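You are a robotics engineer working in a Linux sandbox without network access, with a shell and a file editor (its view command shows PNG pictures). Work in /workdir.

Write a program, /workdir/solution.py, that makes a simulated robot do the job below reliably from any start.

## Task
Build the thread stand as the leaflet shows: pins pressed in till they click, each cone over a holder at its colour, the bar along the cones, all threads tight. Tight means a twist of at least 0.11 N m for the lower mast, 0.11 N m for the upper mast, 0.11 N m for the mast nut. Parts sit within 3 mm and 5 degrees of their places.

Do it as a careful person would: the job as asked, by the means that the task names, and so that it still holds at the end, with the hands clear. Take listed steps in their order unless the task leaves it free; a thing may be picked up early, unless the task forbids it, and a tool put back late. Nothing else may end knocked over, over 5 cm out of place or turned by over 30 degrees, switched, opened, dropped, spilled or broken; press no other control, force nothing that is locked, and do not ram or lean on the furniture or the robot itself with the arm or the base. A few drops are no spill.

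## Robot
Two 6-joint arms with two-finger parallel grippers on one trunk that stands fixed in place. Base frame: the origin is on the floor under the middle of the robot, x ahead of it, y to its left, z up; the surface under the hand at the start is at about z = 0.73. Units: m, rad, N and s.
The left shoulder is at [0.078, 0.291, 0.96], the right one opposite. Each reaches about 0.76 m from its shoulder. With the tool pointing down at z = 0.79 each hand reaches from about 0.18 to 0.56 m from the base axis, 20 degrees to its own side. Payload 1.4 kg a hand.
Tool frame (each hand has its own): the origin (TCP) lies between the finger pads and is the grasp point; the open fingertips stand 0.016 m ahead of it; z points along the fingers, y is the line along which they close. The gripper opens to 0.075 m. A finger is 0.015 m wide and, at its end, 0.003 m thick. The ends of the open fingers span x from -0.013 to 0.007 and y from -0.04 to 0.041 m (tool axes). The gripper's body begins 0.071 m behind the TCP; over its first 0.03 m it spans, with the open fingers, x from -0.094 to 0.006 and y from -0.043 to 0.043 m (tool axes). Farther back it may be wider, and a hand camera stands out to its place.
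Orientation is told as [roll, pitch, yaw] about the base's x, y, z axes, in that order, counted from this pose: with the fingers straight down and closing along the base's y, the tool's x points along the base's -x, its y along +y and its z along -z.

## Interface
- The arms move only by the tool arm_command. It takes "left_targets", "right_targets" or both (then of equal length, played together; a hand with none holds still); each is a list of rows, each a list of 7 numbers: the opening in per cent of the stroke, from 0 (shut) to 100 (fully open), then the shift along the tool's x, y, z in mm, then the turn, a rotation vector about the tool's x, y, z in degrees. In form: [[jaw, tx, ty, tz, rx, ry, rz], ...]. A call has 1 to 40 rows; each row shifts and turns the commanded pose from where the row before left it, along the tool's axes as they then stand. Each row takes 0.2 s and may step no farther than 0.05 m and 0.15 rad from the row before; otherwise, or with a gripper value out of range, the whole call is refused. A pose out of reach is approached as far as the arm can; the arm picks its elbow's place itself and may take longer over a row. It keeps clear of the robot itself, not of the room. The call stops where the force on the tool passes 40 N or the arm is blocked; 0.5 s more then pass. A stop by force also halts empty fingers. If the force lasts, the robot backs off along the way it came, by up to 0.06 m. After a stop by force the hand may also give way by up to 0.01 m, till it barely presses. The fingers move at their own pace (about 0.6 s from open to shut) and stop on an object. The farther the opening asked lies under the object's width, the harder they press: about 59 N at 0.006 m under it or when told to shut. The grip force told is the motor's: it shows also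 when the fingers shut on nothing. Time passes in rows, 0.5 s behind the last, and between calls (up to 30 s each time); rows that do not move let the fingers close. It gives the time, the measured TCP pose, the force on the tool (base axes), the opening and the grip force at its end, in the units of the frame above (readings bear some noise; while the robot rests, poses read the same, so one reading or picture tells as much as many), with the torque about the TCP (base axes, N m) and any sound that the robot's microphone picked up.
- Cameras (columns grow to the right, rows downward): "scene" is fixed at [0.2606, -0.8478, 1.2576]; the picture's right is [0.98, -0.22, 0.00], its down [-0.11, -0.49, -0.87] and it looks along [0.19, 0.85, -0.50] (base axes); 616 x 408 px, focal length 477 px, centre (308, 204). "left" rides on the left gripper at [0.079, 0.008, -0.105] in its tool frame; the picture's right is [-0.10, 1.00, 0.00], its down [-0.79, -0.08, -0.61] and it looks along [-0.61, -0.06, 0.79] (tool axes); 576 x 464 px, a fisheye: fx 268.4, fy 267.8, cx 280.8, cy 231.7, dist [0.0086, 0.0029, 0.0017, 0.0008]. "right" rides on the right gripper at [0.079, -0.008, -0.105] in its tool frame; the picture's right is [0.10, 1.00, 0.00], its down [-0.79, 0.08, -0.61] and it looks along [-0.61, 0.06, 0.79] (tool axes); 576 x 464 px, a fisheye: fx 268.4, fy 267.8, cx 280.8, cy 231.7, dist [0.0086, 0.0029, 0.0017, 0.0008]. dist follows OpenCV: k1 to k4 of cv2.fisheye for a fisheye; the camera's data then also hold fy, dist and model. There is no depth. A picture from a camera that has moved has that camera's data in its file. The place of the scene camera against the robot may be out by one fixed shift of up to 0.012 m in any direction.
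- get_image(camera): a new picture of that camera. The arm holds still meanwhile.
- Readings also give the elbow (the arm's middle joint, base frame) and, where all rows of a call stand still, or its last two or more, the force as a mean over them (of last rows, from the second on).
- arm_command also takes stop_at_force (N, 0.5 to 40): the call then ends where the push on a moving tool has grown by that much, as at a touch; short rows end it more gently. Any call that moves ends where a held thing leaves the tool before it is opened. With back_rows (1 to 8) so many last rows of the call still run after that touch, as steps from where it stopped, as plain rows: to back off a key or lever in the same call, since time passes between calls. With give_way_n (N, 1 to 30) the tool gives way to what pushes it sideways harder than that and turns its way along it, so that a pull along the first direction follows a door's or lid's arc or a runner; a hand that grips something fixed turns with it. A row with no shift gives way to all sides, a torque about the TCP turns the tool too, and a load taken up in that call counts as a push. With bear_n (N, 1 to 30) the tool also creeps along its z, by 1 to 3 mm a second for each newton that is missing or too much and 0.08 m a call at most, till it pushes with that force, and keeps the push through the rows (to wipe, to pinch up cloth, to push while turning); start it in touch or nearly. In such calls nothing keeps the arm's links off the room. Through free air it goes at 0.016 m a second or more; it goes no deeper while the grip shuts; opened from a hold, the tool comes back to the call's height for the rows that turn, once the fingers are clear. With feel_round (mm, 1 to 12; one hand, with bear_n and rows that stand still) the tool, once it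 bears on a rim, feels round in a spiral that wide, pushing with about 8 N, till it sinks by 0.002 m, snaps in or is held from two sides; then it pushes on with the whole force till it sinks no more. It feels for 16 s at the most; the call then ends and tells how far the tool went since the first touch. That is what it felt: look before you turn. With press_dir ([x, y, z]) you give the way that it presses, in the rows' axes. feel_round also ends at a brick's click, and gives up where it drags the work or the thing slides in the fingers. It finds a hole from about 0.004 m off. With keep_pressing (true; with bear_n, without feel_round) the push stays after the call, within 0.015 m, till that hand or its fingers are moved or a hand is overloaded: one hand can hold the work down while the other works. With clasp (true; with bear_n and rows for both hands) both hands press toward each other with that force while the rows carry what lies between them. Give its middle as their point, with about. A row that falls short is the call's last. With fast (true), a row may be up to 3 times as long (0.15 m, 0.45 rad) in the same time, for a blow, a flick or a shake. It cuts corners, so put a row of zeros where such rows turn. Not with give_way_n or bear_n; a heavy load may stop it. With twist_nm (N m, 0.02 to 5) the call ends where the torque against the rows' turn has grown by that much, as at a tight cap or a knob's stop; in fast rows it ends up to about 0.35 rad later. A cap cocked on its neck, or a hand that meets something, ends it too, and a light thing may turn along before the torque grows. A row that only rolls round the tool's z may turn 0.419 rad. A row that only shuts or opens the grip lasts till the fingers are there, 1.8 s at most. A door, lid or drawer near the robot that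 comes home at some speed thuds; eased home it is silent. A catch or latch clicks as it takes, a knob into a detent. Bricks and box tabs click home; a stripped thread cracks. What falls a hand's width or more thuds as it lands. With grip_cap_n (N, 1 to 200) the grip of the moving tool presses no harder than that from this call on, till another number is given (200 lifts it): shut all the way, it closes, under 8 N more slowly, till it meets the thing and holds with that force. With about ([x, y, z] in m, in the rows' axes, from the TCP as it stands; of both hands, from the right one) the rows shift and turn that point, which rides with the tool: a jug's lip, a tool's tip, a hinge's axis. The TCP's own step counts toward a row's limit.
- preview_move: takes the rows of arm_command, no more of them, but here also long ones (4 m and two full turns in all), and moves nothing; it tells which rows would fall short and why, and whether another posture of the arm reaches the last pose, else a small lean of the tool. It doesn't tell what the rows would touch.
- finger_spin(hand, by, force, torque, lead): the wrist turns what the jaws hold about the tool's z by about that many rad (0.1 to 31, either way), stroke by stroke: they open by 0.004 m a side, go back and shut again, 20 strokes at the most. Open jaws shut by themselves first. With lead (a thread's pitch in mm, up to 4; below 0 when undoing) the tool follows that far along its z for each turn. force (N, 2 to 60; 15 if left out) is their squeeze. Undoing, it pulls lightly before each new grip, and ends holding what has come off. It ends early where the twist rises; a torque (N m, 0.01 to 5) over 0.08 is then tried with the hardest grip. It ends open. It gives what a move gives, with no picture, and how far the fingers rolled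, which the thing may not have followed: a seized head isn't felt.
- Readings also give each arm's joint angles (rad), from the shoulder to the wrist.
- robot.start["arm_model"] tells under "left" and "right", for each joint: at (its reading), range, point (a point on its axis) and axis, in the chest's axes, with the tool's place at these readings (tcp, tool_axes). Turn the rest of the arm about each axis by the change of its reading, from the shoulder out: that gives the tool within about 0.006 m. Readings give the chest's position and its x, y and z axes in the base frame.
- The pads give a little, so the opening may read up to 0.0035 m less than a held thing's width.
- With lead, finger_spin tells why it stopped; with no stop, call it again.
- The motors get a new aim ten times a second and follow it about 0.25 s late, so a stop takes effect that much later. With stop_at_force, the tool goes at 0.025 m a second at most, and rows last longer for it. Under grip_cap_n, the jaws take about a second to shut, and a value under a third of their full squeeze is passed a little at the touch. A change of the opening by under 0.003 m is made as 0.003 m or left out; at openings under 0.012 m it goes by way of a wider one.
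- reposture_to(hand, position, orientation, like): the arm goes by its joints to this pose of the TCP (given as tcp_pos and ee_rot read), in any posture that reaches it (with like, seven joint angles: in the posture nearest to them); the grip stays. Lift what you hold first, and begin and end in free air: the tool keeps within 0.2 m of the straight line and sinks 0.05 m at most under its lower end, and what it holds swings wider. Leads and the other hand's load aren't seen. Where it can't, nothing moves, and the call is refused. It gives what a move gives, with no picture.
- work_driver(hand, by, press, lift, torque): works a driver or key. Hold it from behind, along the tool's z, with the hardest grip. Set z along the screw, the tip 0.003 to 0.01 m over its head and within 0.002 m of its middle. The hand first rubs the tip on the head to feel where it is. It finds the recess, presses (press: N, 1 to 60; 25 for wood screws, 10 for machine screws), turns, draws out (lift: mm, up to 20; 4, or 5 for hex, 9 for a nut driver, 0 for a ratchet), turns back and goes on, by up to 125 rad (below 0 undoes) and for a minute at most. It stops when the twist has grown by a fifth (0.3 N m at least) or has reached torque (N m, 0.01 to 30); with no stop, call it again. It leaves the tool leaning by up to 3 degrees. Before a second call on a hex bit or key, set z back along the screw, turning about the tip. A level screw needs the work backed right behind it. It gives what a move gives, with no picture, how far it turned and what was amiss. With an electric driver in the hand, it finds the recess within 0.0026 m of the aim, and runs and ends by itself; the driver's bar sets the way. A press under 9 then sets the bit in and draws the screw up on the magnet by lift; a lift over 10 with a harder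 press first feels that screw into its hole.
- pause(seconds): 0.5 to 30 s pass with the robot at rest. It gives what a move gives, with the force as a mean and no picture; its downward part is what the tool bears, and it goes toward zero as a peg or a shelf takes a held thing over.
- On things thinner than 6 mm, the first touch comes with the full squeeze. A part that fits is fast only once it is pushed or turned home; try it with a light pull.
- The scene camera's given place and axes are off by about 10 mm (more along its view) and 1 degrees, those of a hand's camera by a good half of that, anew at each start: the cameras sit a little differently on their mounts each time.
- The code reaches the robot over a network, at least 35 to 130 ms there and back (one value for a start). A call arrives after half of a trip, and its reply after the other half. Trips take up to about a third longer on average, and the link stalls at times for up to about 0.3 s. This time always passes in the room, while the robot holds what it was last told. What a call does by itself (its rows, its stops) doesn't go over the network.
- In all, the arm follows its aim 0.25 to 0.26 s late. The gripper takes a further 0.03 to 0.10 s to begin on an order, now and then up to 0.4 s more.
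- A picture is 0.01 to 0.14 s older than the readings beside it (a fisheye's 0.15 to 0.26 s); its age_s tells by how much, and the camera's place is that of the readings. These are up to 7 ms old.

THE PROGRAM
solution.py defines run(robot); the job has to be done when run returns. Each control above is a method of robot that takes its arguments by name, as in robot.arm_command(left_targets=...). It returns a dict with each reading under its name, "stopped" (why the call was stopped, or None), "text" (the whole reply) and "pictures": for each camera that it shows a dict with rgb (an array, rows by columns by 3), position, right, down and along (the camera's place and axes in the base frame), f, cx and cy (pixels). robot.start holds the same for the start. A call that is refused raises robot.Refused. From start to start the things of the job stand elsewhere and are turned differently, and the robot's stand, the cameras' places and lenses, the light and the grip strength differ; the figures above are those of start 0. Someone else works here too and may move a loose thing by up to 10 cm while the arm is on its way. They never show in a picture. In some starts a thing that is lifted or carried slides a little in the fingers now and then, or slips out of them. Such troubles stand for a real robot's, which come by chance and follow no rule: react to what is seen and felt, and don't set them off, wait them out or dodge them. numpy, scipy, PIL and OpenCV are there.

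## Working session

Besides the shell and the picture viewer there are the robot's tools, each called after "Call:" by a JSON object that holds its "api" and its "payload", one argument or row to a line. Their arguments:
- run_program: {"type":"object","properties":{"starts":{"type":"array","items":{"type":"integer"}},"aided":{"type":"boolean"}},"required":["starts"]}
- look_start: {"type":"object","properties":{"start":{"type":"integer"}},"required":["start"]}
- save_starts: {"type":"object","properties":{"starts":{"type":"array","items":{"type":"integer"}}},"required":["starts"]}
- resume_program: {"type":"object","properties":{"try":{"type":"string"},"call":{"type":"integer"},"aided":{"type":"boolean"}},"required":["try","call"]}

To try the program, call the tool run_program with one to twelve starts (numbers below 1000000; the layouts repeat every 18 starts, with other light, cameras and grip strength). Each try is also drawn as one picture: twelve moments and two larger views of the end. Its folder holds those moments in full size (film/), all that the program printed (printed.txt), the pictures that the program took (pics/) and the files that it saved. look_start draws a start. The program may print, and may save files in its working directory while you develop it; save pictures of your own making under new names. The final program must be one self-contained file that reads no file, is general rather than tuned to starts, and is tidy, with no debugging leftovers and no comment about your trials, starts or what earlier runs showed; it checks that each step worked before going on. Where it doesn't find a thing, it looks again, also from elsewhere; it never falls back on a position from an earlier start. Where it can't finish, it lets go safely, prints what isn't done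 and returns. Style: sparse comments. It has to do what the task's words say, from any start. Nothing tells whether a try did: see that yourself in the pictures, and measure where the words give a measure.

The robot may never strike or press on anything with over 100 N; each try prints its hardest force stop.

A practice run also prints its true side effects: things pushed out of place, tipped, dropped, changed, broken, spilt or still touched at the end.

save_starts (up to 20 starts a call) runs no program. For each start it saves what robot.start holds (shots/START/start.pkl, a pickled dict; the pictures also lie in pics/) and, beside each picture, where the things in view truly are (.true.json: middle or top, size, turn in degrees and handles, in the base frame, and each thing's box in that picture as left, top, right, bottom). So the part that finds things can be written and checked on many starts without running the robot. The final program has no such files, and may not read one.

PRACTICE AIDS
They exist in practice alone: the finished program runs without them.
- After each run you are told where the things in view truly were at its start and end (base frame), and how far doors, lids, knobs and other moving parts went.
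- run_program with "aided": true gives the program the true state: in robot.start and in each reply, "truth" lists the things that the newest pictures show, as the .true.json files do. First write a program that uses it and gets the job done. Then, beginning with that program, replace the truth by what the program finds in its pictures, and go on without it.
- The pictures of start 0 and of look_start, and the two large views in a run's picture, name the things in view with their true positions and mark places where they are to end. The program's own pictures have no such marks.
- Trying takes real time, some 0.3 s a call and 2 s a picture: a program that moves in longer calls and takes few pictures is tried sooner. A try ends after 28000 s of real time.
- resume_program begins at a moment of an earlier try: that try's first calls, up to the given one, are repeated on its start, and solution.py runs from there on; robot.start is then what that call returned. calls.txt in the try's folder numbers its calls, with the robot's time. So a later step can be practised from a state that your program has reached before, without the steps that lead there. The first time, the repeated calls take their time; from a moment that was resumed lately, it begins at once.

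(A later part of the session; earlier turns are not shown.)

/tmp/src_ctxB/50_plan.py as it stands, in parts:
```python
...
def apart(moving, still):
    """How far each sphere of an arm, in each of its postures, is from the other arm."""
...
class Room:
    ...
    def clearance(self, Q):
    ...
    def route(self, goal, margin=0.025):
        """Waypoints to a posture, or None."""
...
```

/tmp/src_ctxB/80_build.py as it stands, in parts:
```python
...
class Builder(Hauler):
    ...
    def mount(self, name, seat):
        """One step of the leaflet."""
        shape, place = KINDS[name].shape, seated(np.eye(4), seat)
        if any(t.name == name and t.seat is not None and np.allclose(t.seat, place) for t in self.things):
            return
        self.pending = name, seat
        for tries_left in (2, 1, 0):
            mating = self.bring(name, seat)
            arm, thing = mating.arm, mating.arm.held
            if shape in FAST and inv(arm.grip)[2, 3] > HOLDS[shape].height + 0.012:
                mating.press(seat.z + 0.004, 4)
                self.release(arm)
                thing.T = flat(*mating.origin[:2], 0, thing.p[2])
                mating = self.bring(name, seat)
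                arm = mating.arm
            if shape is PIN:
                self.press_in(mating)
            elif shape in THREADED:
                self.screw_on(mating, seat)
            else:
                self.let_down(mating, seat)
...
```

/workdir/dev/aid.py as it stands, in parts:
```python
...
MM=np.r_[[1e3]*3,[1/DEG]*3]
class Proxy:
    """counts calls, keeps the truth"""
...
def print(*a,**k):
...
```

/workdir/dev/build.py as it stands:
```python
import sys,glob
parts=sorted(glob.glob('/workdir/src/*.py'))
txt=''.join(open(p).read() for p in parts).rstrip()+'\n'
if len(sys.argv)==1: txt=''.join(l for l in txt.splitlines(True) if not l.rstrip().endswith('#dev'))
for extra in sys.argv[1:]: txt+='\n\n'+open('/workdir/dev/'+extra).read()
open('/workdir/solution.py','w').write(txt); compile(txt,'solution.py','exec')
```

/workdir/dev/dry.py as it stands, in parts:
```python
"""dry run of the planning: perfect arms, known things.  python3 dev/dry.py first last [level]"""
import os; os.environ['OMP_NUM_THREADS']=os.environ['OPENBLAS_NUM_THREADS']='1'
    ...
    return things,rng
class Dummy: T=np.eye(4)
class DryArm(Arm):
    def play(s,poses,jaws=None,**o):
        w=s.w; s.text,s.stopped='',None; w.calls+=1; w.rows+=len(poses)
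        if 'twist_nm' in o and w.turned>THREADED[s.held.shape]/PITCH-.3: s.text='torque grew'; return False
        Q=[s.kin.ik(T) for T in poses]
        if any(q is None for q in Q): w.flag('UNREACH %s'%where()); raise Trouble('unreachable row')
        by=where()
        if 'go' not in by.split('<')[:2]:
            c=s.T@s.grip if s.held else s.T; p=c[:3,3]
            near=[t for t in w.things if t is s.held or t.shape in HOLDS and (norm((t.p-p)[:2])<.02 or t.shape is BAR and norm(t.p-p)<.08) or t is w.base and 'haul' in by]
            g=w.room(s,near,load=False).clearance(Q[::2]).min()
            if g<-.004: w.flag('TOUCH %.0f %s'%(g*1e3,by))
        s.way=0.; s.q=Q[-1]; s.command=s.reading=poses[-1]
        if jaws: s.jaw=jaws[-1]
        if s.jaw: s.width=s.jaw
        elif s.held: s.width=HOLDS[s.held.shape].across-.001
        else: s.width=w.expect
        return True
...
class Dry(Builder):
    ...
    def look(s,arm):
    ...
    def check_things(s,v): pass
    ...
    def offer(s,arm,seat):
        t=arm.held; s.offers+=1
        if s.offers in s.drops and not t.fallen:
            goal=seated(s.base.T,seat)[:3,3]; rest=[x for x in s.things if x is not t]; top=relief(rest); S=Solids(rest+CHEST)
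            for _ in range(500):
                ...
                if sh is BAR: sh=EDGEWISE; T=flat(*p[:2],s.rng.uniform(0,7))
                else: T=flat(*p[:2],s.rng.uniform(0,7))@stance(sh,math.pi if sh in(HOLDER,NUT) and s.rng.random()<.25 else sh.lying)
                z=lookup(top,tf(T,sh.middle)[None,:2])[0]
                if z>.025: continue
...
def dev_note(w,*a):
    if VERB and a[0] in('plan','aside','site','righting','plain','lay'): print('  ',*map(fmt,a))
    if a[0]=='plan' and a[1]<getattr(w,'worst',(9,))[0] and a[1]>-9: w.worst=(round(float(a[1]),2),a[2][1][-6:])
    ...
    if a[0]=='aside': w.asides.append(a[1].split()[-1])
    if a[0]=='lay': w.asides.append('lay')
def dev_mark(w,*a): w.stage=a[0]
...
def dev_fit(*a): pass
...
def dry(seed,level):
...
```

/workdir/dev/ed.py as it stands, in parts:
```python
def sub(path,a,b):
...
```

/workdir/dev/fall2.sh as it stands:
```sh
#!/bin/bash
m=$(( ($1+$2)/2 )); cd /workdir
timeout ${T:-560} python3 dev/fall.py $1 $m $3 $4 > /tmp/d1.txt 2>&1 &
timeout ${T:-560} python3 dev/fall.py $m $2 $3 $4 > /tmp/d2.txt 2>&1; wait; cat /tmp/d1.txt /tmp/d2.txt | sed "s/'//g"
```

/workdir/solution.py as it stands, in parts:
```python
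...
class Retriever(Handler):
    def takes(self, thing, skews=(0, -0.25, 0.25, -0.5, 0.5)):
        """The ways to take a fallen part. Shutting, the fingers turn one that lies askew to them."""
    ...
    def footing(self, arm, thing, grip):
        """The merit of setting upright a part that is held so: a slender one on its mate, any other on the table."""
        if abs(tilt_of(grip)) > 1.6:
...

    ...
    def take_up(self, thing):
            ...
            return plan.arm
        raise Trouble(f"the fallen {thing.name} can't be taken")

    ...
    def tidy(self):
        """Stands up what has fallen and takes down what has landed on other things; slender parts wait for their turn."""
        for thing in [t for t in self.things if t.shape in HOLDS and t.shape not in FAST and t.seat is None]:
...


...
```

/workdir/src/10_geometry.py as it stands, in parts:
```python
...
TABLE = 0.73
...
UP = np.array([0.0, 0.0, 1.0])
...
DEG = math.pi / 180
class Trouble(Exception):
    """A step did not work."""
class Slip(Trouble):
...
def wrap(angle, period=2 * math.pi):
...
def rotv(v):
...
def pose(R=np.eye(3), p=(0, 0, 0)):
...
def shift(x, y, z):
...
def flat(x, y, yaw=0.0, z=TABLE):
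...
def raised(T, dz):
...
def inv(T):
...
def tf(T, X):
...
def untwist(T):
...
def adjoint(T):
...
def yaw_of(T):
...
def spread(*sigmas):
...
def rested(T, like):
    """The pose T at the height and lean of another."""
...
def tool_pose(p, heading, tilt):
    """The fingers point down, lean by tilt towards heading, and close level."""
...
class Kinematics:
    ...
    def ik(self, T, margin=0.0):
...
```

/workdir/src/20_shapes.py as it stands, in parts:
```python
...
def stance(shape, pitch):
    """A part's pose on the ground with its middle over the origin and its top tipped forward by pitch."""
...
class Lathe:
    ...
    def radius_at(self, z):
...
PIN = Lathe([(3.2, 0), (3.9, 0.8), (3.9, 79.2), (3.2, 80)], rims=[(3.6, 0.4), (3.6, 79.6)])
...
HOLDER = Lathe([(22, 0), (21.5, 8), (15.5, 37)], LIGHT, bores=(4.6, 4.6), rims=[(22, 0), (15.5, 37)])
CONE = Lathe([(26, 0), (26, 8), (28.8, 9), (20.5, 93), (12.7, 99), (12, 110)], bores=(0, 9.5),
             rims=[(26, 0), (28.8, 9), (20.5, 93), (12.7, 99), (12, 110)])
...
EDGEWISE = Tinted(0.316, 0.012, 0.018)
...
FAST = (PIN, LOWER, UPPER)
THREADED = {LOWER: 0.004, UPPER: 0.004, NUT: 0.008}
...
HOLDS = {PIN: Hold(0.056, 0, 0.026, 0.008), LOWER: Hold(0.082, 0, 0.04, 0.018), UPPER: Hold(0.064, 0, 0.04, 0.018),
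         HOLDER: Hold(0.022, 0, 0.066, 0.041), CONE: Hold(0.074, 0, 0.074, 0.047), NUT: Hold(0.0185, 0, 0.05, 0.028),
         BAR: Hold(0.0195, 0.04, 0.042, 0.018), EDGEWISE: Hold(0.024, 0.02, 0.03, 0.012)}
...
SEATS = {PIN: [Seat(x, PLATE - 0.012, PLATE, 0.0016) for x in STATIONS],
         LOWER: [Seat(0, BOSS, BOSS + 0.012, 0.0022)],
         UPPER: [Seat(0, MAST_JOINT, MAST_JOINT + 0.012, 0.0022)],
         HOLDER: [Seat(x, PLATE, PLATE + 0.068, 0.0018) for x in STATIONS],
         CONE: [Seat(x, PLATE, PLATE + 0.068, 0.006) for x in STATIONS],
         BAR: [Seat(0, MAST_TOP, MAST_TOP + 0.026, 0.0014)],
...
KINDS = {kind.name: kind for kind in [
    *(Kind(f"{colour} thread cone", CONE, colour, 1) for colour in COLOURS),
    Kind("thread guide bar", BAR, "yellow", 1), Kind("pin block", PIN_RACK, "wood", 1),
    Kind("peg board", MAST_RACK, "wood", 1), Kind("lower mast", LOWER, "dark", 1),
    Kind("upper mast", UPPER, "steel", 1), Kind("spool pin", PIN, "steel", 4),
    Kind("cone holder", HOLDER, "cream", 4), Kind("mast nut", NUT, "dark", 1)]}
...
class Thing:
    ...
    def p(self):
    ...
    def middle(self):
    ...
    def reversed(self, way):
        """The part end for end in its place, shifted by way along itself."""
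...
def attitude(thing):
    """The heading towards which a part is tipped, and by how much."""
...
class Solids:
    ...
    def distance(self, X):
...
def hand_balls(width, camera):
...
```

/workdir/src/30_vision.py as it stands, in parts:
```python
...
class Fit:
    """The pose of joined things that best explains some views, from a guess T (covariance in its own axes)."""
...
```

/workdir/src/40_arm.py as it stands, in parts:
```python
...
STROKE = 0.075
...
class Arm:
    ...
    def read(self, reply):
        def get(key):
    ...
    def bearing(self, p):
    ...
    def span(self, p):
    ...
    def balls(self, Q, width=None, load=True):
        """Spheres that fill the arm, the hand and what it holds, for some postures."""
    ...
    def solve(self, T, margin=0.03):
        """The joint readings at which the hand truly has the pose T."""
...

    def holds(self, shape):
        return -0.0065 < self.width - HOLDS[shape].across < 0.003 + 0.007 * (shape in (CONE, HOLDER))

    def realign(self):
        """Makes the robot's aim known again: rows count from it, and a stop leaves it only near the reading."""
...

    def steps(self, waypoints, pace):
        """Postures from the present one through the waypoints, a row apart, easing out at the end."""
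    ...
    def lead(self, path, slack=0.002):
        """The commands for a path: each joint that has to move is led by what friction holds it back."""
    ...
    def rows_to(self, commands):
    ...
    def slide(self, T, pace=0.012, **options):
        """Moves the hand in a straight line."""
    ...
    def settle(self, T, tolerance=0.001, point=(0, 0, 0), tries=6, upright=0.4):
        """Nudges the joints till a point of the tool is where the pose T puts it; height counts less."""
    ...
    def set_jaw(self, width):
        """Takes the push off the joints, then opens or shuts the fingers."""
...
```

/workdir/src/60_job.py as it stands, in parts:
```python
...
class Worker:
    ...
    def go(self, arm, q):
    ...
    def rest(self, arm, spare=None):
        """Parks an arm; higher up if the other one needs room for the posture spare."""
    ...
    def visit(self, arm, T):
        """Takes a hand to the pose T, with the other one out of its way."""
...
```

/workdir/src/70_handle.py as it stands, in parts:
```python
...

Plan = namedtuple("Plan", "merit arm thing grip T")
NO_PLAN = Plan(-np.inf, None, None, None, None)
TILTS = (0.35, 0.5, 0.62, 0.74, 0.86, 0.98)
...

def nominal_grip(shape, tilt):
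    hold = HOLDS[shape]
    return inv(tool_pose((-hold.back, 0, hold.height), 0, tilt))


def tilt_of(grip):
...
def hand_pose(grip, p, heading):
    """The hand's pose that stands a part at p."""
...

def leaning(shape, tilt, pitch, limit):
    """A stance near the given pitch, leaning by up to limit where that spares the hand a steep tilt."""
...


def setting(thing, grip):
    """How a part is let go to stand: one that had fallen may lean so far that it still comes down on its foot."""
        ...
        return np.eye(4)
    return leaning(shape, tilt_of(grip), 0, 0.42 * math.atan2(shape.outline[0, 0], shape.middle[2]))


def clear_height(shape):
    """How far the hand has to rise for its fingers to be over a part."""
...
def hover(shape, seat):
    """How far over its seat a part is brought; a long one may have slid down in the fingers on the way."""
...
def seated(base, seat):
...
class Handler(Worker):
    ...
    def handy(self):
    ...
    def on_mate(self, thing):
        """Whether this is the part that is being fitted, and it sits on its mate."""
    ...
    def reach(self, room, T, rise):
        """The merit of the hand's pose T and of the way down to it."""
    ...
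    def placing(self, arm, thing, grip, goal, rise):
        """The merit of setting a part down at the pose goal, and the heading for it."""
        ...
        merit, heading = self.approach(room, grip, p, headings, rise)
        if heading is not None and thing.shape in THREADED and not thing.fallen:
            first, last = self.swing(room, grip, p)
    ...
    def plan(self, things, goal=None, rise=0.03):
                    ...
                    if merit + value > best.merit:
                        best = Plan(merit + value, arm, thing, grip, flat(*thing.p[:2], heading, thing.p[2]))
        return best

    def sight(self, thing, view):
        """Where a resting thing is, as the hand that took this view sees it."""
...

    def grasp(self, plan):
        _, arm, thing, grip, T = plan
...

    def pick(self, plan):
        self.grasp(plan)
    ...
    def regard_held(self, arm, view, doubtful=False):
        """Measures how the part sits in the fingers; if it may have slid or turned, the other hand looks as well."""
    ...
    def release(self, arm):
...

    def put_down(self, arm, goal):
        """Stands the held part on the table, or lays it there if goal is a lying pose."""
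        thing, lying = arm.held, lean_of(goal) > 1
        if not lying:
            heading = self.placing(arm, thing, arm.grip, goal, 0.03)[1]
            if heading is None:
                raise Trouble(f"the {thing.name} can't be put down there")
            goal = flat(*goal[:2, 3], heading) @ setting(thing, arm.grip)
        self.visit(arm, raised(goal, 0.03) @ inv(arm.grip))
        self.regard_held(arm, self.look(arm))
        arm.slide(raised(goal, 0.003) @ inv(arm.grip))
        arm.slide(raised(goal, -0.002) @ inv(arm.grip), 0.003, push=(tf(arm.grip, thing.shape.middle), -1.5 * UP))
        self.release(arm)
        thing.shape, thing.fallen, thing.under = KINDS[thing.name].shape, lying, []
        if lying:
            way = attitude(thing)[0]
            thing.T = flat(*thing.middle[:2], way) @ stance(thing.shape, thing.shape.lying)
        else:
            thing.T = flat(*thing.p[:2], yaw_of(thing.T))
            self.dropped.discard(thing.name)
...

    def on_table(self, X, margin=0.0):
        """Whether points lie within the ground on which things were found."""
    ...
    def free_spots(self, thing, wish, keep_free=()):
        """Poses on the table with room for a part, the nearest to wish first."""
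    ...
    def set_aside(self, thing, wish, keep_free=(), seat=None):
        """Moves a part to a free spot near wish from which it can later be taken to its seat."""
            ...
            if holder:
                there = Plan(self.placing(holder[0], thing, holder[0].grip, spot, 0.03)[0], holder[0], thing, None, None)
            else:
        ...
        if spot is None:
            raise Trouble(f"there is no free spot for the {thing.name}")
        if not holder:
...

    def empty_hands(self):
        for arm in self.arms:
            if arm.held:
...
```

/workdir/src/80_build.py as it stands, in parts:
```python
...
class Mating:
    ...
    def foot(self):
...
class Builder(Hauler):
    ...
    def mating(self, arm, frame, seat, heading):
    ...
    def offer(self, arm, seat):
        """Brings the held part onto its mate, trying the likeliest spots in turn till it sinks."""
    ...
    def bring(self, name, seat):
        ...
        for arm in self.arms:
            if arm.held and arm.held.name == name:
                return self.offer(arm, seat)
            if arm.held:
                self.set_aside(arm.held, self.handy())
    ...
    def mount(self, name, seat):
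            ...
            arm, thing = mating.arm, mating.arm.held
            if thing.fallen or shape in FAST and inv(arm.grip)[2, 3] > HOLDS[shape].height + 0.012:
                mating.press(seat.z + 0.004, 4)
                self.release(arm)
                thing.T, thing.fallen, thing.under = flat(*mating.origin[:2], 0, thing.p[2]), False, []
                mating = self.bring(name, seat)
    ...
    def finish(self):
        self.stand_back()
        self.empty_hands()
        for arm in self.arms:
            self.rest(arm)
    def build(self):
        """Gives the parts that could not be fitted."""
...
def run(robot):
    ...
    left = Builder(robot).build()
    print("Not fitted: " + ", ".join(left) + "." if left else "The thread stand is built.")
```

```bash
cd /workdir; cp -r src /tmp/src_ctxC; cat dev/ed.py; cat > src/72_fallen.py <<'E'


# ---------------------------------------------------------------- parts that have fallen

# The giving hand's pose, how the part is turned about its axis for the taking hand, and that hand's grip.
Pass = namedtuple("Pass", "merit giving turn grip")
ASIDE = 0.05


def grasp_heights(shape):
    if shape in (CONE, *FAST):
        return np.linspace(0.012 + 0.01 * (shape is CONE), HOLDS[shape].height + 0.012 * (shape is not CONE), 4)
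    return [shape.height / 2 if isinstance(shape, Lathe) else HOLDS[shape].height]


def ways_to_take(arm, thing):
    """Grasps on a fallen part with their costs. Shutting, the fingers turn a part that lies askew to them."""
    shape, (way, pitch) = thing.shape, attitude(thing)
    round_part, inverted = isinstance(shape, Lathe), pitch > 2.8
    leans = [(arm.bearing(thing.p) + turn * DEG, math.pi) for turn in range(-90, 91, 15)] if inverted else \
        [(way, pitch), (way + math.pi, -pitch)]
    swerves = [(0, 0)] if inverted or not round_part else \
        itertools.product((0, -0.25, 0.25, -0.5, 0.5, -0.8, 0.8), (0, -0.15, 0.15, -0.3, 0.3, -0.5, 0.5))
    for (askew, roll), (heading, lean), height, (spare, cost) in itertools.product(
            swerves, leans, grasp_heights(shape), ((0.02, 0), (0.04, 0.15), (0.009, 0.4))):
        radius = shape.radius_at(height) if round_part else shape.y
        depth, gape = radius if round_part and not inverted else height, min(2 * radius + spare, 0.074)
        pivot, aside = tf(thing.T, height * UP), abs(wrap(heading + askew - arm.bearing(thing.middle)))
        if aside > 2.1 or arm.span(pivot) > 0.74 or 0.0035 + gape / 2 * abs(math.sin(roll)) > depth \
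                or gape * math.cos(askew) < 2 * radius + 0.008 + 0.012 * abs(askew):
            continue
        R = rotv([0, 0, heading + askew]) @ rotv([0, lean, 0]) @ rotv([0, 0, roll])
        T, tips = pose(R, pivot - height * R[:, 2]), hand_balls(gape, np.eye(4))[:10]
        for tilt in np.arange(-0.6, 0.9, 0.12):
            hand = T @ inv(nominal_grip(shape, tilt + lean, height))
            hand = raised(hand, max(pivot[2] - depth + 0.0025 - (tf(hand, tips[:, :3])[:, 2] - tips[:, 3]).min(), 0))
            if arm.kin.ik(hand) is not None:
                yield Plan(-cost - 0.15 * aside - abs(askew) - abs(roll) - 0.3 * abs(tilt - 0.2),
                           arm, thing, inv(hand) @ T, T, gape), (arm, round(tilt + lean, 2), height)


def hands_gap(giver, taker, widths, between):
    """How near two hands come while one goes for a part in the other, and the other then lets go and leaves."""
    gaps = []
    for own, out, back in ((widths[0], 0, 1), (widths[0] + 0.016, 1, 0)):
        X, Y = hand_balls(own, giver.cal.mount), hand_balls(widths[back], taker.cal.mount)
        P = np.array([tf(shift(0, 0, out * s) @ between @ shift(0, 0, -back * s), Y[:, :3]) for s in np.linspace(0, ASIDE, 5)])
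        gaps.append(apart((P, Y[:, 3]), ([X[:, :3]], X[:, 3])).min())
    return min(gaps)


class Retriever(Handler):
    def footing(self, arm, thing, grip):
        """The merit of setting upright a part that is held so: a slender one on its mate, any other on the table."""
        if abs(tilt_of(grip)) > 1.7:
            return -np.inf
        if thing.shape in FAST:
            seat = self.pending[1] if self.pending and self.pending[0] == thing.name else SEATS[thing.shape][0]
            return self.placing(arm, thing, grip, seated(self.base.T, seat), hover(thing.shape, seat))[0]
        best = -np.inf
        for spot in itertools.islice(self.free_spots(thing, arm.kin.foot * (1, 0.7, 0) + (0.33, 0, 0)), 0, 60, 2):
            best = max(best, self.placing(arm, thing, grip, spot, 0.03)[0])
            if best > 0.6:
                break
        return best

    def meeting(self, giver, thing, grip, wanted):
        """The best way to pass a part to the other hand, in one of the wanted grips (each given with a merit)."""
        taker, shape, rng = self.other(giver), thing.shape, np.random.default_rng(3)
        widths, side = (HOLDS[shape].across, HOLDS[shape].gape), np.sign(giver.kin.foot[1])
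        options = [(merit + min(gap / 0.02, 1) - 1, turn, new) for merit, new in wanted
                   for turn in [flat(0, 0, k * 30 * DEG, 0) for k in range(12)]
                   for gap in [hands_gap(giver, taker, widths, grip @ turn @ inv(new))] if gap > 0.004]
        places = [tool_pose(rng.uniform((0.33, -0.1, 0.88), (0.46, 0.1, 1.02)), -side * rng.uniform(-0.3, 1.7), rng.uniform(0, 1.5))
                  @ flat(0, 0, rng.normal(0, 0.7), 0) for _ in range(500 * bool(options))]
        places = sorted((T for T in places if giver.kin.ik(T, 0.25) is not None), key=lambda T: T[2, 3])
        rooms = [self.room(arm, [thing], alone=True, width=widths[1], load=False) for arm in (giver, taker)]
        for merit, turn, new in sorted(options, key=lambda option: -option[0])[:12]:
            for giving in places:
                taking = giving @ grip @ turn @ inv(new)
                if taker.kin.ik(taking, 0.25) is None:
                    continue
                Q = [[room.arm.solve(T @ shift(0, 0, -s), 0.12) for s in (0, ASIDE)] for room, T in zip(rooms, (giving, taking))]
                if any(q is None for pair in Q for q in pair) or min(room.clearance(q).min() for room, q in zip(rooms, Q)) < 0.03 \
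                        or rooms[0].solids.distance(tf(giving @ grip, shape.balls[:, :3])).min() < 0.03:
                    continue
                own, others = giver.balls(Q[0][0], load=False), taker.balls(Q[1][0], load=False)
                if min(apart(own, others)[0, :12].min(), apart(others, own)[0, :12].min()) > 0.04:
                    return Pass(merit, giving, turn, new)
        return Pass(-np.inf, None, None, None)

    def sequel(self, arm, thing, grip, memo):
        """The merit of setting upright a part that is held so, and the passes from hand to hand that it takes."""
        shape, other = thing.shape, self.other(arm)
        direct = -np.inf if shape in FAST else self.footing(arm, thing, grip)
        if direct > 0 or shape is EDGEWISE:
            return direct, []
        for hand in self.arms:
            if hand not in memo:
                grips = [nominal_grip(shape, tilt) for tilt in TILTS]
                memo[hand] = [(merit, g) for g in grips for merit in [self.footing(hand, thing, g) - 0.3 * tilt_of(g)] if merit > -9]
        once = self.meeting(arm, thing, grip, memo[other])
        if once.merit > -0.3:
            return once.merit - 0.3, [once]
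        if (other, arm) not in memo:
            grips = [nominal_grip(shape, tilt, grasp_heights(shape)[0]) for tilt in (-2.3, 2.3)]
            memo[other, arm] = [(self.meeting(other, thing, g, memo[arm]), g) for g in grips]
        twice = [(first.merit - 0.9, [first, second]) for second, g in memo[other, arm] if second.merit > -9
                 for first in [self.meeting(arm, thing, grip, [(second.merit, g)])]]
        return max((direct, []), (once.merit - 0.3, [once]), *twice, key=lambda option: option[0])

    def rescue(self, thing):
        """The best way to take a fallen part so that it can then be set upright."""
        best, memo, rooms = NO_PLAN, {}, {}
        guises = [thing] + [thing.reversed(0)] * (thing.shape is PIN)
        ways = [way for arm in self.arms if not arm.held for guise in guises for way in ways_to_take(arm, guise)]
        for plan, key in sorted(ways, key=lambda way: -way[0].merit):
            if plan.merit + 1 + memo.get(key, 0.6) < best.merit + 0.1:
                continue
            if (plan.arm, plan.gape) not in rooms:
                rooms[plan.arm, plan.gape] = self.room(plan.arm, alone=True, width=plan.gape)
            merit = plan.merit + self.reach(rooms[plan.arm, plan.gape], raised(plan.T @ inv(plan.grip), 0.003), clear_height(thing.shape))
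            if merit + 0.6 > best.merit:
                if key not in memo:
                    memo[key] = min(self.sequel(plan.arm, thing, plan.grip, memo)[0], 0.6)
                if merit + memo[key] > best.merit:
                    best = plan._replace(merit=merit + memo[key], thing=thing)
        return best

    def pass_over(self, giver, way):
        """Passes the held part to the other hand."""
        taker, thing = self.other(giver), giver.held
        self.visit(giver, way.giving)
        giver.grip, taker.jaw = giver.grip @ way.turn, HOLDS[thing.shape].gape
        ready = giver.T @ giver.grip @ inv(way.grip) @ shift(0, 0, -ASIDE)
        self.go(taker, taker.solve(ready))
        view = self.look(taker)
        A = adjoint(inv(giver.grip))
        fits = [Fit([view], [thing], thing.T, A @ spread(*[slack] * 3, *[turn] * 3) @ A.T) for slack, turn in ((0.002, 0.03), (0.005, 0.15))]
        fit = fits[fits[1].score > fits[0].score + 0.1]
        dev_fit(self, "passed", thing, view, fit)  #dev
        if fit.score > 0.4:
            thing.T = fit.T @ flat(0, 0, -untwist(inv(thing.T) @ fit.T)[5], 0)
        try:
            self.close_on(taker, thing, way.grip, shift(0, 0, -0.006))
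        except Trouble:
            taker.slide(ready)
            raise
        giver.held = None
        giver.set_jaw(min(giver.width + 0.018, STROKE))
        giver.slide(giver.T @ shift(0, 0, -ASIDE))
        self.rest(giver)
        return taker

    def take_up(self, thing):
        """Gets a fallen part into a hand that can set it upright."""
        if thing not in (self.left.held, self.right.held):
            plan = self.rescue(thing)
            dev_note(self, "rescue", thing.name, plan.merit, plan.arm and (plan.arm.name, tilt_of(plan.grip), inv(plan.grip)[:3, 3] * 1000, plan.gape, plan.grip[:3, 1]))  #dev
            if plan.arm is None:
                raise Trouble(f"the fallen {thing.name} can't be taken")
            self.pick(plan)
        arm = self.left if self.left.held is thing else self.right
        merit, passes = self.sequel(arm, thing, arm.grip, {})
        dev_note(self, "passes", merit, [(tilt_of(way.grip), way.giving[:3, 3]) for way in passes if way.giving is not None])  #dev
        if merit == -np.inf:
            self.lay_down(arm)
            raise Trouble(f"the {thing.name} can't be set upright")
        for way in passes:
            arm = self.pass_over(arm, way)
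        thing.fallen, thing.under = thing.shape not in FAST, []
        return arm

    def lay_down(self, arm):
        """Lets go of a part that can't be stood up, just over a free bit of the table."""
        thing = arm.held
        room = self.room(arm, alone=True)
        for spot, tilt in itertools.product(self.free_spots(thing, arm.T[:3, 3]), (0.2, 0.6, -0.2)):
            T = tool_pose(spot[:3, 3], arm.bearing(spot[:3, 3]), tilt)
            T = raised(T, max(TABLE + 0.008 - tf(T @ arm.grip, thing.shape.balls[:, :3])[:, 2].min(), 0.02))
            if self.reach(room, T, 0.03) > 0:
                self.visit(arm, raised(T, 0.03))
                arm.slide(T)
                return self.release(arm)
        raise Trouble(f"there is no free spot for the {thing.name}")

    def empty_hands(self):
        for arm in self.arms:
            if arm.held and arm.held.fallen:
                self.lay_down(arm)
            elif arm.held:
                self.set_aside(arm.held, arm.T[:3, 3])

    def tidy(self):
        """Stands up what has fallen and takes down what has landed on other things; slender parts wait for their turn."""
        held = (self.left.held, self.right.held)
        loose = [t for t in self.things if t.shape in HOLDS and t.shape not in FAST and t.seat is None]
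        for thing in sorted(loose, key=lambda t: t not in held):
            if thing.fallen:
                self.take_up(thing)
            if thing.fallen or thing.p[2] > TABLE + 0.008 and thing not in held and not self.on_mate(thing):
                self.set_aside(thing, (thing.p + self.handy()) / 2)
E
python3 - <<'E'
exec(open('dev/ed.py').read())
f='src/70_handle.py'
sub(f,'''Plan = namedtuple("Plan", "merit arm thing grip T")
NO_PLAN = Plan(-np.inf, None, None, None, None)''','''Plan = namedtuple("Plan", "merit arm thing grip T gape", defaults=[None] * 5)
NO_PLAN = Plan(-np.inf)''')
sub(f,'''def nominal_grip(shape, tilt):
    hold = HOLDS[shape]
    return inv(tool_pose((-hold.back, 0, hold.height), 0, tilt))''','''def nominal_grip(shape, tilt, height=None):
    hold = HOLDS[shape]
    return inv(tool_pose((-hold.back, 0, height or hold.height), 0, tilt))''')
s=open(f).read()
a=s.index("def leaning("); b=s.index("def setting(")
s=s[:a]+s[b:]
s=s.replace('''    return leaning(shape, tilt_of(grip), 0, 0.42 * math.atan2(shape.outline[0, 0], shape.middle[2]))''','''    limit, tilt = 0.6 * math.atan2(shape.outline[0, 0], shape.middle[2]), tilt_of(grip)
    return stance(shape, np.clip(tilt - np.clip(tilt, -0.2, 0.75), -limit, limit))''')
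s=s.replace(" and thing.shape in THREADED and not thing.fallen:"," and thing.shape in THREADED:")
s=s.replace("flat(*thing.p[:2], heading, thing.p[2]))\n        return best","flat(*thing.p[:2], heading, thing.p[2]), HOLDS[shape].gape)\n        return best")
a=s.index("    def grasp(self, plan):"); b=s.index("    def pick(self")
s=s[:a]+'''    def close_on(self, arm, thing, grip, short):
        """Brings the open fingers round a part, stopping first a little short of it, and shuts them."""
        T, gape = thing.T @ inv(grip), arm.jaw
        arm.slide(T @ short)
        if arm.settle(T, 0.0013, tries=8, upright=0.8) > 0.005:
            raise Trouble(f"the {arm.name} hand doesn't get to the {thing.name}")
        arm.set_jaw(0)
        dev_note(self, "gripped", arm.width * 1000, arm.squeeze, untwist(inv(T) @ arm.T) * MM)  #dev
        if not -0.0065 < arm.width - HOLDS[thing.shape].across < (0.012 if thing.fallen or thing.shape in (CONE, HOLDER) else 0.003):
            arm.set_jaw(gape)
            raise Trouble(f"the fingers missed the {thing.name}")
        found = inv(arm.T) @ thing.T
        pitch = untwist(found @ inv(grip))[4]
        arm.held, arm.grip = thing, pose(rotv([0, pitch, 0]) @ grip[:3, :3], found[:3, 3] * (1, 0, 1))

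    def grasp(self, plan):
        _, arm, thing, grip, T, gape = plan
        arm.jaw = gape
        self.visit(arm, raised(T @ inv(grip), clear_height(thing.shape)))
        view = self.look(arm)
        self.check_things(view)
        T = self.sight(thing, view) @ inv(thing.T) @ T
        thing.T = T if thing.fallen else flat(*T[:2, 3], yaw_of(T), T[2, 3])
        self.close_on(arm, thing, grip, shift(*0.004 * (grip @ inv(T))[:3, 2]))
        return view

'''+s[b:]
a=s.index("    def put_down(self"); b=s.index("    def on_table(")
s=s[:a]+'''    def put_down(self, arm, goal):
        """Stands the held part on the table."""
        thing = arm.held
        heading = self.placing(arm, thing, arm.grip, goal, 0.03)[1]
        if heading is None:
            raise Trouble(f"the {thing.name} can't be put down there")
        spot = flat(*goal[:2, 3], heading)
        goal = spot @ setting(thing, arm.grip)
        self.visit(arm, raised(goal, 0.03) @ inv(arm.grip))
        self.regard_held(arm, self.look(arm))
        arm.slide(raised(goal, 0.003) @ inv(arm.grip))
        arm.slide(raised(goal, -0.002) @ inv(arm.grip), 0.003, push=(tf(arm.grip, thing.shape.middle), -1.5 * UP))
        self.release(arm)
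        thing.T = flat(*thing.p[:2], heading)
        thing.shape, thing.fallen, thing.under = KINDS[thing.name].shape, False, []
        thing.T = rested(self.sight(thing, self.look(arm)), thing.T)
        self.dropped.discard(thing.name)

'''.replace("        spot = flat(*goal[:2, 3], heading)\n        goal = spot @ setting(thing, arm.grip)\n","        goal = flat(*goal[:2, 3], heading) @ setting(thing, arm.grip)\n")+s[b:]
s=s.replace("holder[0], thing, None, None)","holder[0], thing)")
s=s[:s.index("\n    def empty_hands")]
open(f,'w').write(s)
f='src/40_arm.py'; s=open(f).read(); a=s.index("    def holds(self"); b=s.index("    def realign"); open(f,'w').write(s[:a]+s[b:])
f='src/80_build.py'
sub(f,'''            if arm.held and arm.held.name == name:
                return self.offer(arm, seat)
''','''            if arm.held and arm.held.name == name:
                return self.offer(self.take_up(arm.held) if arm.held.fallen else arm, seat)
''')
sub(f,'''            if thing.fallen or shape in FAST and inv''','''            if shape in FAST and inv''')
sub(f,'''                thing.T, thing.fallen, thing.under = flat(*mating.origin[:2], 0, thing.p[2]), False, []''','''                thing.T = flat(*mating.origin[:2], 0, thing.p[2])''')
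E
grep -n "holds(\|\.lying" src/*.py
```

```text
def sub(path,a,b):
    path='/workdir/'+path; s=open(path).read(); assert s.count(a)>=1,(path,a); open(path,'w').write(s.replace(a,b,1))
def between(path,a,b,new):
    path='/workdir/'+path; s=open(path).read(); i=s.index(a); j=s.index(b,i+1) if b else len(s); open(path,'w').write(s[:i]+new+s[j:])
src/20_shapes.py:60:        self.lying = math.pi / 2 + min(np.arange(0, 0.3, 0.005), key=lambda a: tf(stance(self, math.pi / 2 + a), self.middle)[2])
```

```bash
cd /workdir; python3 - <<'E'
exec(open('dev/ed.py').read())
s=open('src/20_shapes.py').read(); import re
s=re.sub(r"        self.lying = .*\n","",s); open('src/20_shapes.py','w').write(s)
sub('src/80_build.py','''            if arm.held:
                self.set_aside(arm.held, self.handy())
''','''        self.empty_hands()
''')
f='dev/dry.py'
sub(f,"else sh.lying)","else lying(sh))")
sub(f,"class Dummy: T=np.eye(4)","""class Dummy: T=np.eye(4)
def lying(s): return math.pi/2+min(np.arange(0,.3,.005),key=lambda a:tf(stance(s,math.pi/2+a),s.middle)[2])
class Fit:
    score=0
    def __init__(s,*a): pass""")
sub(f,"g=w.room(s,near,load=False)","g=w.room(s,near,alone='pass_over' in by,load=False)")
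sub(f,"('plan','aside','site','righting','plain','lay')","('plan','aside','site','rescue','passes')")
sub(f,"    if a[0]=='lay': w.asides.append('lay')","    if a[0]=='passes': w.asides+=['lay']*len(a[2])")
E
V=1 python3 dev/fall.py 0 1 2,4,7,11,14,15 1 2>&1 | cut -c1-250 | tail -n +3
```

```text
   plan 1.82 ('left', 'spool pin', 0.35, -0.18575146990923)
Trouble: the spool pin slipped out of the fingers.
   rescue spool pin 1.51 ('left', 1.8107963267948965, array([-14.93,   0.  ,  12.  ]), np.float64(0.0278), array([0., 1., 0.]))
   passes 0.59 [(0.35, array([ 0.45, -0.09,  0.88]))]
0 2 1 ok 1s ['DROP ol pin on', 'lay']
   plan 1.81 ('left', 'lower mast', 0.35, -0.0632556192743296)
Trouble: the lower mast slipped out of the fingers.
   rescue lower mast 0.97 ('left', 1.5707963267948966, array([-9.9 , -0.  , 39.33]), np.float64(0.0372), array([0., 1., 0.]))
   passes 0.51 [(0.35, array([ 0.36, -0.07,  0.88]))]
0 4 1 ok 9s ['DROP r mast on', 'lay']
   plan 1.57 ('right', 'cone holder', 0.62, 1.0668644813372403)
Trouble: the cone holder slipped out of the fingers.
   rescue cone holder 0.46 ('left', 2.6157963267948965, array([-0. ,  0. , 18.5]), 0.074, array([0., 1., 0.]))
   passes 0.21 [(0.5, array([0.34, 0.01, 0.94]))]
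   aside cone holder 1.57 1 (array([0.35, 0.18, 0.73]), 0.0, 'right')
   plan 1.57 ('right', 'cone holder', 0.62, 1.0226478264174685)
0 7 1 ok 10s ['DROP holder on', 'lay', 'holder']
   plan 1.26 ('right', 'black thread cone', 0.35, -0.04217497624987357)
Trouble: the black thread cone slipped out of the fingers.
   rescue black thread cone 0.36 ('right', -1.4307963267948967, array([-0.  , -0.  , 39.33]), np.float64(0.07160555555555556), array([-0.,  1., -0.]))
   passes 0.41 [(0.98, array([ 0.35, -0.05,  0.96]))]
   aside black thread cone 1.60 1 (array([0.33, 0.15, 0.73]), 0.0, 'left')
   plan 1.56 ('left', 'black thread cone', 0.62, -0.5153981290590759)
0 11 1 ok 14s ['DROP d cone on', 'lay', 'cone'] 
      TOUCH -5 set_jaw<pass_over<take_up<tidy<persist
   plan 1.38 ('right', 'thread guide bar', 0.35, 1.5707963267948966)
Trouble: the thread guide bar slipped out of the fingers.
   rescue thread guide bar 1.00 ('left', 0.7199999999999999, array([-20.,  -0.,  24.]), 0.032, array([-0.,  1., -0.]))
   passes 0.42 []
   aside thread guide bar 0.97 23 (array([ 0.6 , -0.07,  0.73]), 1.0471975511965976, 'left')
   plan 1.36 ('right', 'thread guide bar', 0.5, 1.047197551196597)
0 14 1 ok 15s ['DROP de bar', 'bar']
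   plan 1.52 ('right', 'mast nut', 0.35, 1.1742738315413925)
Trouble: the mast nut slipped out of the fingers.
   rescue mast nut 0.20 ('left', 1.4507963267948965, array([-9.5 ,  1.44, 11.  ]), np.float64(0.0674), array([-0.,  1., -0.]))
   passes 0.55 []
   aside mast nut 1.15 6 (array([ 0.3 , -0.15,  0.73]), 0.0, 'left')
   plan 1.56 ('right', 'mast nut', 0.35, 0.5781752283034298)
0 15 1 ok 20s ['DROP st nut', 'nut']
stage 2 ok 1/1 lays 1.0 time 1
stage 4 ok 1/1 lays 1.0 time 9
stage 7 ok 1/1 lays 1.0 time 10
stage 11 ok 1/1 lays 1.0 time 14
stage 14 ok 1/1 lays 0.0 time 15
stage 15 ok 1/1 lays 0.0 time 20
```

```bash
cd /workdir; cat > dev/e22.py <<'E'
class Dropper(Builder):
    def offer(w,arm,seat):
        k=w.steps().index(w.pending)
        if k in w.drops:
            w.drops.remove(k); thing=arm.held; goal=seated(w.base.T,seat); rise=hover(thing.shape,seat)
            h=w.placing(arm,thing,arm.grip,goal,rise)[1]
            if h is not None:
                q=arm.solve(hand_pose(arm.grip,goal[:3,3]+rise*UP,h)); w.rest(w.other(arm),q)
                path=arm.steps(w.room(arm).route(q),.025); poses=arm.rows_to(arm.lead(path)[0]); n=min(int(w.rng.integers(4,11)),len(poses)-4)
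                arm.held=None; poses=poses[:n+3]; o=min(HOLDS[thing.shape].across+.012,.075)
                arm.play(poses,[0.]*n+[o]*(len(poses)-n)); w.robot.pause(seconds=1); arm.set_jaw(0)
                print('DROP',thing.name,'row',n,'of',len(path),'hand',arm.T[:3,3]); raise Slip(thing.name)
        return super().offer(arm,seat)
def start_no(): return int(os.getcwd().split('start')[-1])
def run(robot):
    w=Dropper(Proxy(robot)); s=start_no(); w.rng=np.random.default_rng(s)
    w.drops={0,4,7,11,14} if s%2 else {1,5,8,12,15}
    print('Not fitted',w.build())
E
python3 dev/build.py aid.py e22.py
```

```text
(no output)
```

Call:
{"api": "run_program", "payload": {
  "starts": [143,134],
  "aided": true
}}

```text
start 143: the program ran to its end; ended at 839 s after 412 calls; force stops 0; side effects: none; picture: runs/039_start143/film.png
truly, at the start (base frame, m): cone stand base middle [0.548, -0.019, 0.749], turned -88.0 degrees; cone holder middle [0.394, 0.377, 0.748], turned 52.0 degrees; brown thread cone middle [0.509, -0.409, 0.785], turned 96.0 degrees; cone holder middle [0.321, 0.255, 0.748], turned -73.0 degrees; blue thread cone middle [0.394, -0.309, 0.785], turned -55.0 degrees; cone holder middle [0.343, 0.144, 0.748], turned 63.0 degrees; black thread cone middle [0.589, -0.299, 0.785], turned 112.0 degrees; cone holder middle [0.332, 0.045, 0.748], turned 104.0 degrees; red thread cone middle [0.403, -0.468, 0.785], turned 135.0 degrees; thread guide bar middle [0.434, -0.07, 0.736], turned -96.0 degrees; spool pin middle [0.424, 0.293, 0.776], turned 8.0 degrees; spool pin middle [0.431, 0.25, 0.776], turned 8.0 degrees; spool pin middle [0.437, 0.206, 0.776], turned 8.0 degrees; spool pin middle [0.444, 0.163, 0.776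], turned 8.0 degrees; lower mast middle [0.679, 0.285, 0.807], turned -19.0 degrees; upper mast middle [0.66, 0.228, 0.804], turned -19.0 degrees
truly, at the end (base frame, m): cone stand base middle [0.435, -0.081, 0.749], turned -84.0 degrees; cone holder middle [0.394, 0.377, 0.748], turned 52.0 degrees; brown thread cone middle [0.509, -0.409, 0.785], turned 96.0 degrees; cone holder middle [0.321, 0.255, 0.748], turned -73.0 degrees; blue thread cone middle [0.396, -0.343, 0.785], turned -60.0 degrees; cone holder middle [0.362, 0.156, 0.748], turned 66.0 degrees; black thread cone middle [0.572, -0.339, 0.785], turned 108.0 degrees; cone holder middle [0.511, 0.234, 0.748], turned 136.0 degrees; red thread cone middle [0.403, -0.468, 0.785], turned 135.0 degrees; thread guide bar middle [0.315, 0.008, 0.736], turned -89.0 degrees; spool pin middle [0.424, 0.293, 0.776], turned 8.0 degrees; spool pin middle [0.431, 0.25, 0.776], turned 8.0 degrees; spool pin middle [0.437, 0.206, 0.776], turned 8.0 degrees; spool pin middle [0.737, -0.04, 0.734], turned 16.0 degrees; lower mast middle [0.679, 0.285, 0.807], turned -19.0 degrees; upper mast middle [0.66, 0.228, 0.804], turned -19.0 degrees
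Trouble: the spool pin slipped out of the fingers.
Trouble: the fallen spool pin can't be taken.
Trouble: the fallen spool pin can't be taken.
Trouble: the fallen spool pin can't be taken.
Trouble: the fallen spool pin can't be taken.
Trouble: the fallen spool pin can't be taken.
Giving up: trying again didn't help.
Not fitted ['spool pin', 'spool pin', 'spool pin', 'spool pin', 'lower mast', 'upper mast', 'cone holder', 'cone holder', 'cone holder', 'cone holder', 'brown thread cone', 'blue thread cone', 'black thread cone', 'red thread cone', 'thread guide bar', 'mast nut']

start 134: the program crashed; ended at 508 s after 275 calls; force stops 0; side effects: cone pin is still touched; picture: runs/039_start134/film.png
truly, at the start (base frame, m): cone stand base middle [0.575, -0.048, 0.749], turned -68.0 degrees; cone holder middle [0.317, 0.346, 0.748], turned 26.0 degrees; brown thread cone middle [0.454, -0.452, 0.785], turned 118.0 degrees; cone holder middle [0.332, 0.274, 0.748], turned -77.0 degrees; blue thread cone middle [0.336, -0.221, 0.785], turned -3.0 degrees; cone holder middle [0.337, 0.162, 0.748], turned 8.0 degrees; black thread cone middle [0.516, -0.315, 0.785], turned 175.0 degrees; cone holder middle [0.327, 0.039, 0.748], turned 86.0 degrees; red thread cone middle [0.336, -0.467, 0.785], turned -17.0 degrees; thread guide bar middle [0.418, -0.126, 0.736], turned -92.0 degrees; spool pin middle [0.415, 0.33, 0.776], turned 10.0 degrees; spool pin middle [0.423, 0.286, 0.776], turned 10.0 degrees; spool pin middle [0.43, 0.243, 0.776], turned 10.0 degrees; spool pin middle [0.438, 0.199, 0.776], turned 10.0 degrees; lower mast middle [0.628, 0.285, 0.807], turned -31.0 degrees; upper mast middle [0.597, 0.233, 0.804], turned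 -31.0 degrees
truly, at the end (base frame, m): cone stand base middle [0.459, -0.052, 0.749], turned -63.0 degrees; cone holder middle [0.317, 0.346, 0.748], turned 26.0 degrees; brown thread cone middle [0.454, -0.452, 0.785], turned 118.0 degrees; cone holder middle [0.332, 0.274, 0.748], turned -77.0 degrees; blue thread cone middle [0.336, -0.221, 0.785], turned -3.0 degrees; cone holder middle [0.337, 0.162, 0.748], turned 8.0 degrees; black thread cone middle [0.516, -0.315, 0.785], turned 175.0 degrees; cone holder middle [0.507, 0.222, 0.748], turned 122.0 degrees; red thread cone middle [0.336, -0.467, 0.785], turned -17.0 degrees; thread guide bar middle [0.33, -0.044, 0.736], turned -70.0 degrees; spool pin middle [0.463, -0.125, 0.881], turned 38.0 degrees; spool pin middle [0.421, 0.282, 0.776], turned 9.0 degrees; spool pin middle [0.428, 0.239, 0.776], turned 9.0 degrees; spool pin middle [0.531, -0.178, 0.777], turned -29.0 degrees; lower mast middle [0.628, 0.285, 0.807], turned -31.0 degrees; upper mast middle [0.597, 0.233, 0.804], turned -31.0 degrees
Trouble: the spool pin slipped out of the fingers.
Traceback (most recent call last):
  File "solution.py", line 2736, in run
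    print('Not fitted',w.build())
                       ~~~~~~~^^
  File "solution.py", line 2560, in build
    self.persist(self.mount, *todo[0])
    ~~~~~~~~~~~~^^^^^^^^^^^^^^^^^^^^^^
  File "solution.py", line 2525, in persist
    return action(*arguments)
  File "solution.py", line 2469, in mount
    mating = self.bring(name, seat)
  File "solution.py", line 2376, in bring
    return self.offer(self.take_up(fallen[0]), seat)
                      ~~~~~~~~~~~~^^^^^^^^^^^
  File "solution.py", line 2101, in take_up
    arm = self.pass_over(arm, way)
  File "solution.py", line 2071, in pass_over
    fit = fits[fits[1].score > fits[0].score + 0.1]
          ~~~~^^^^^^^^^^^^^^^^^^^^^^^^^^^^^^^^^^^^^
TypeError: list indices must be integers or slices, not numpy.bool
```

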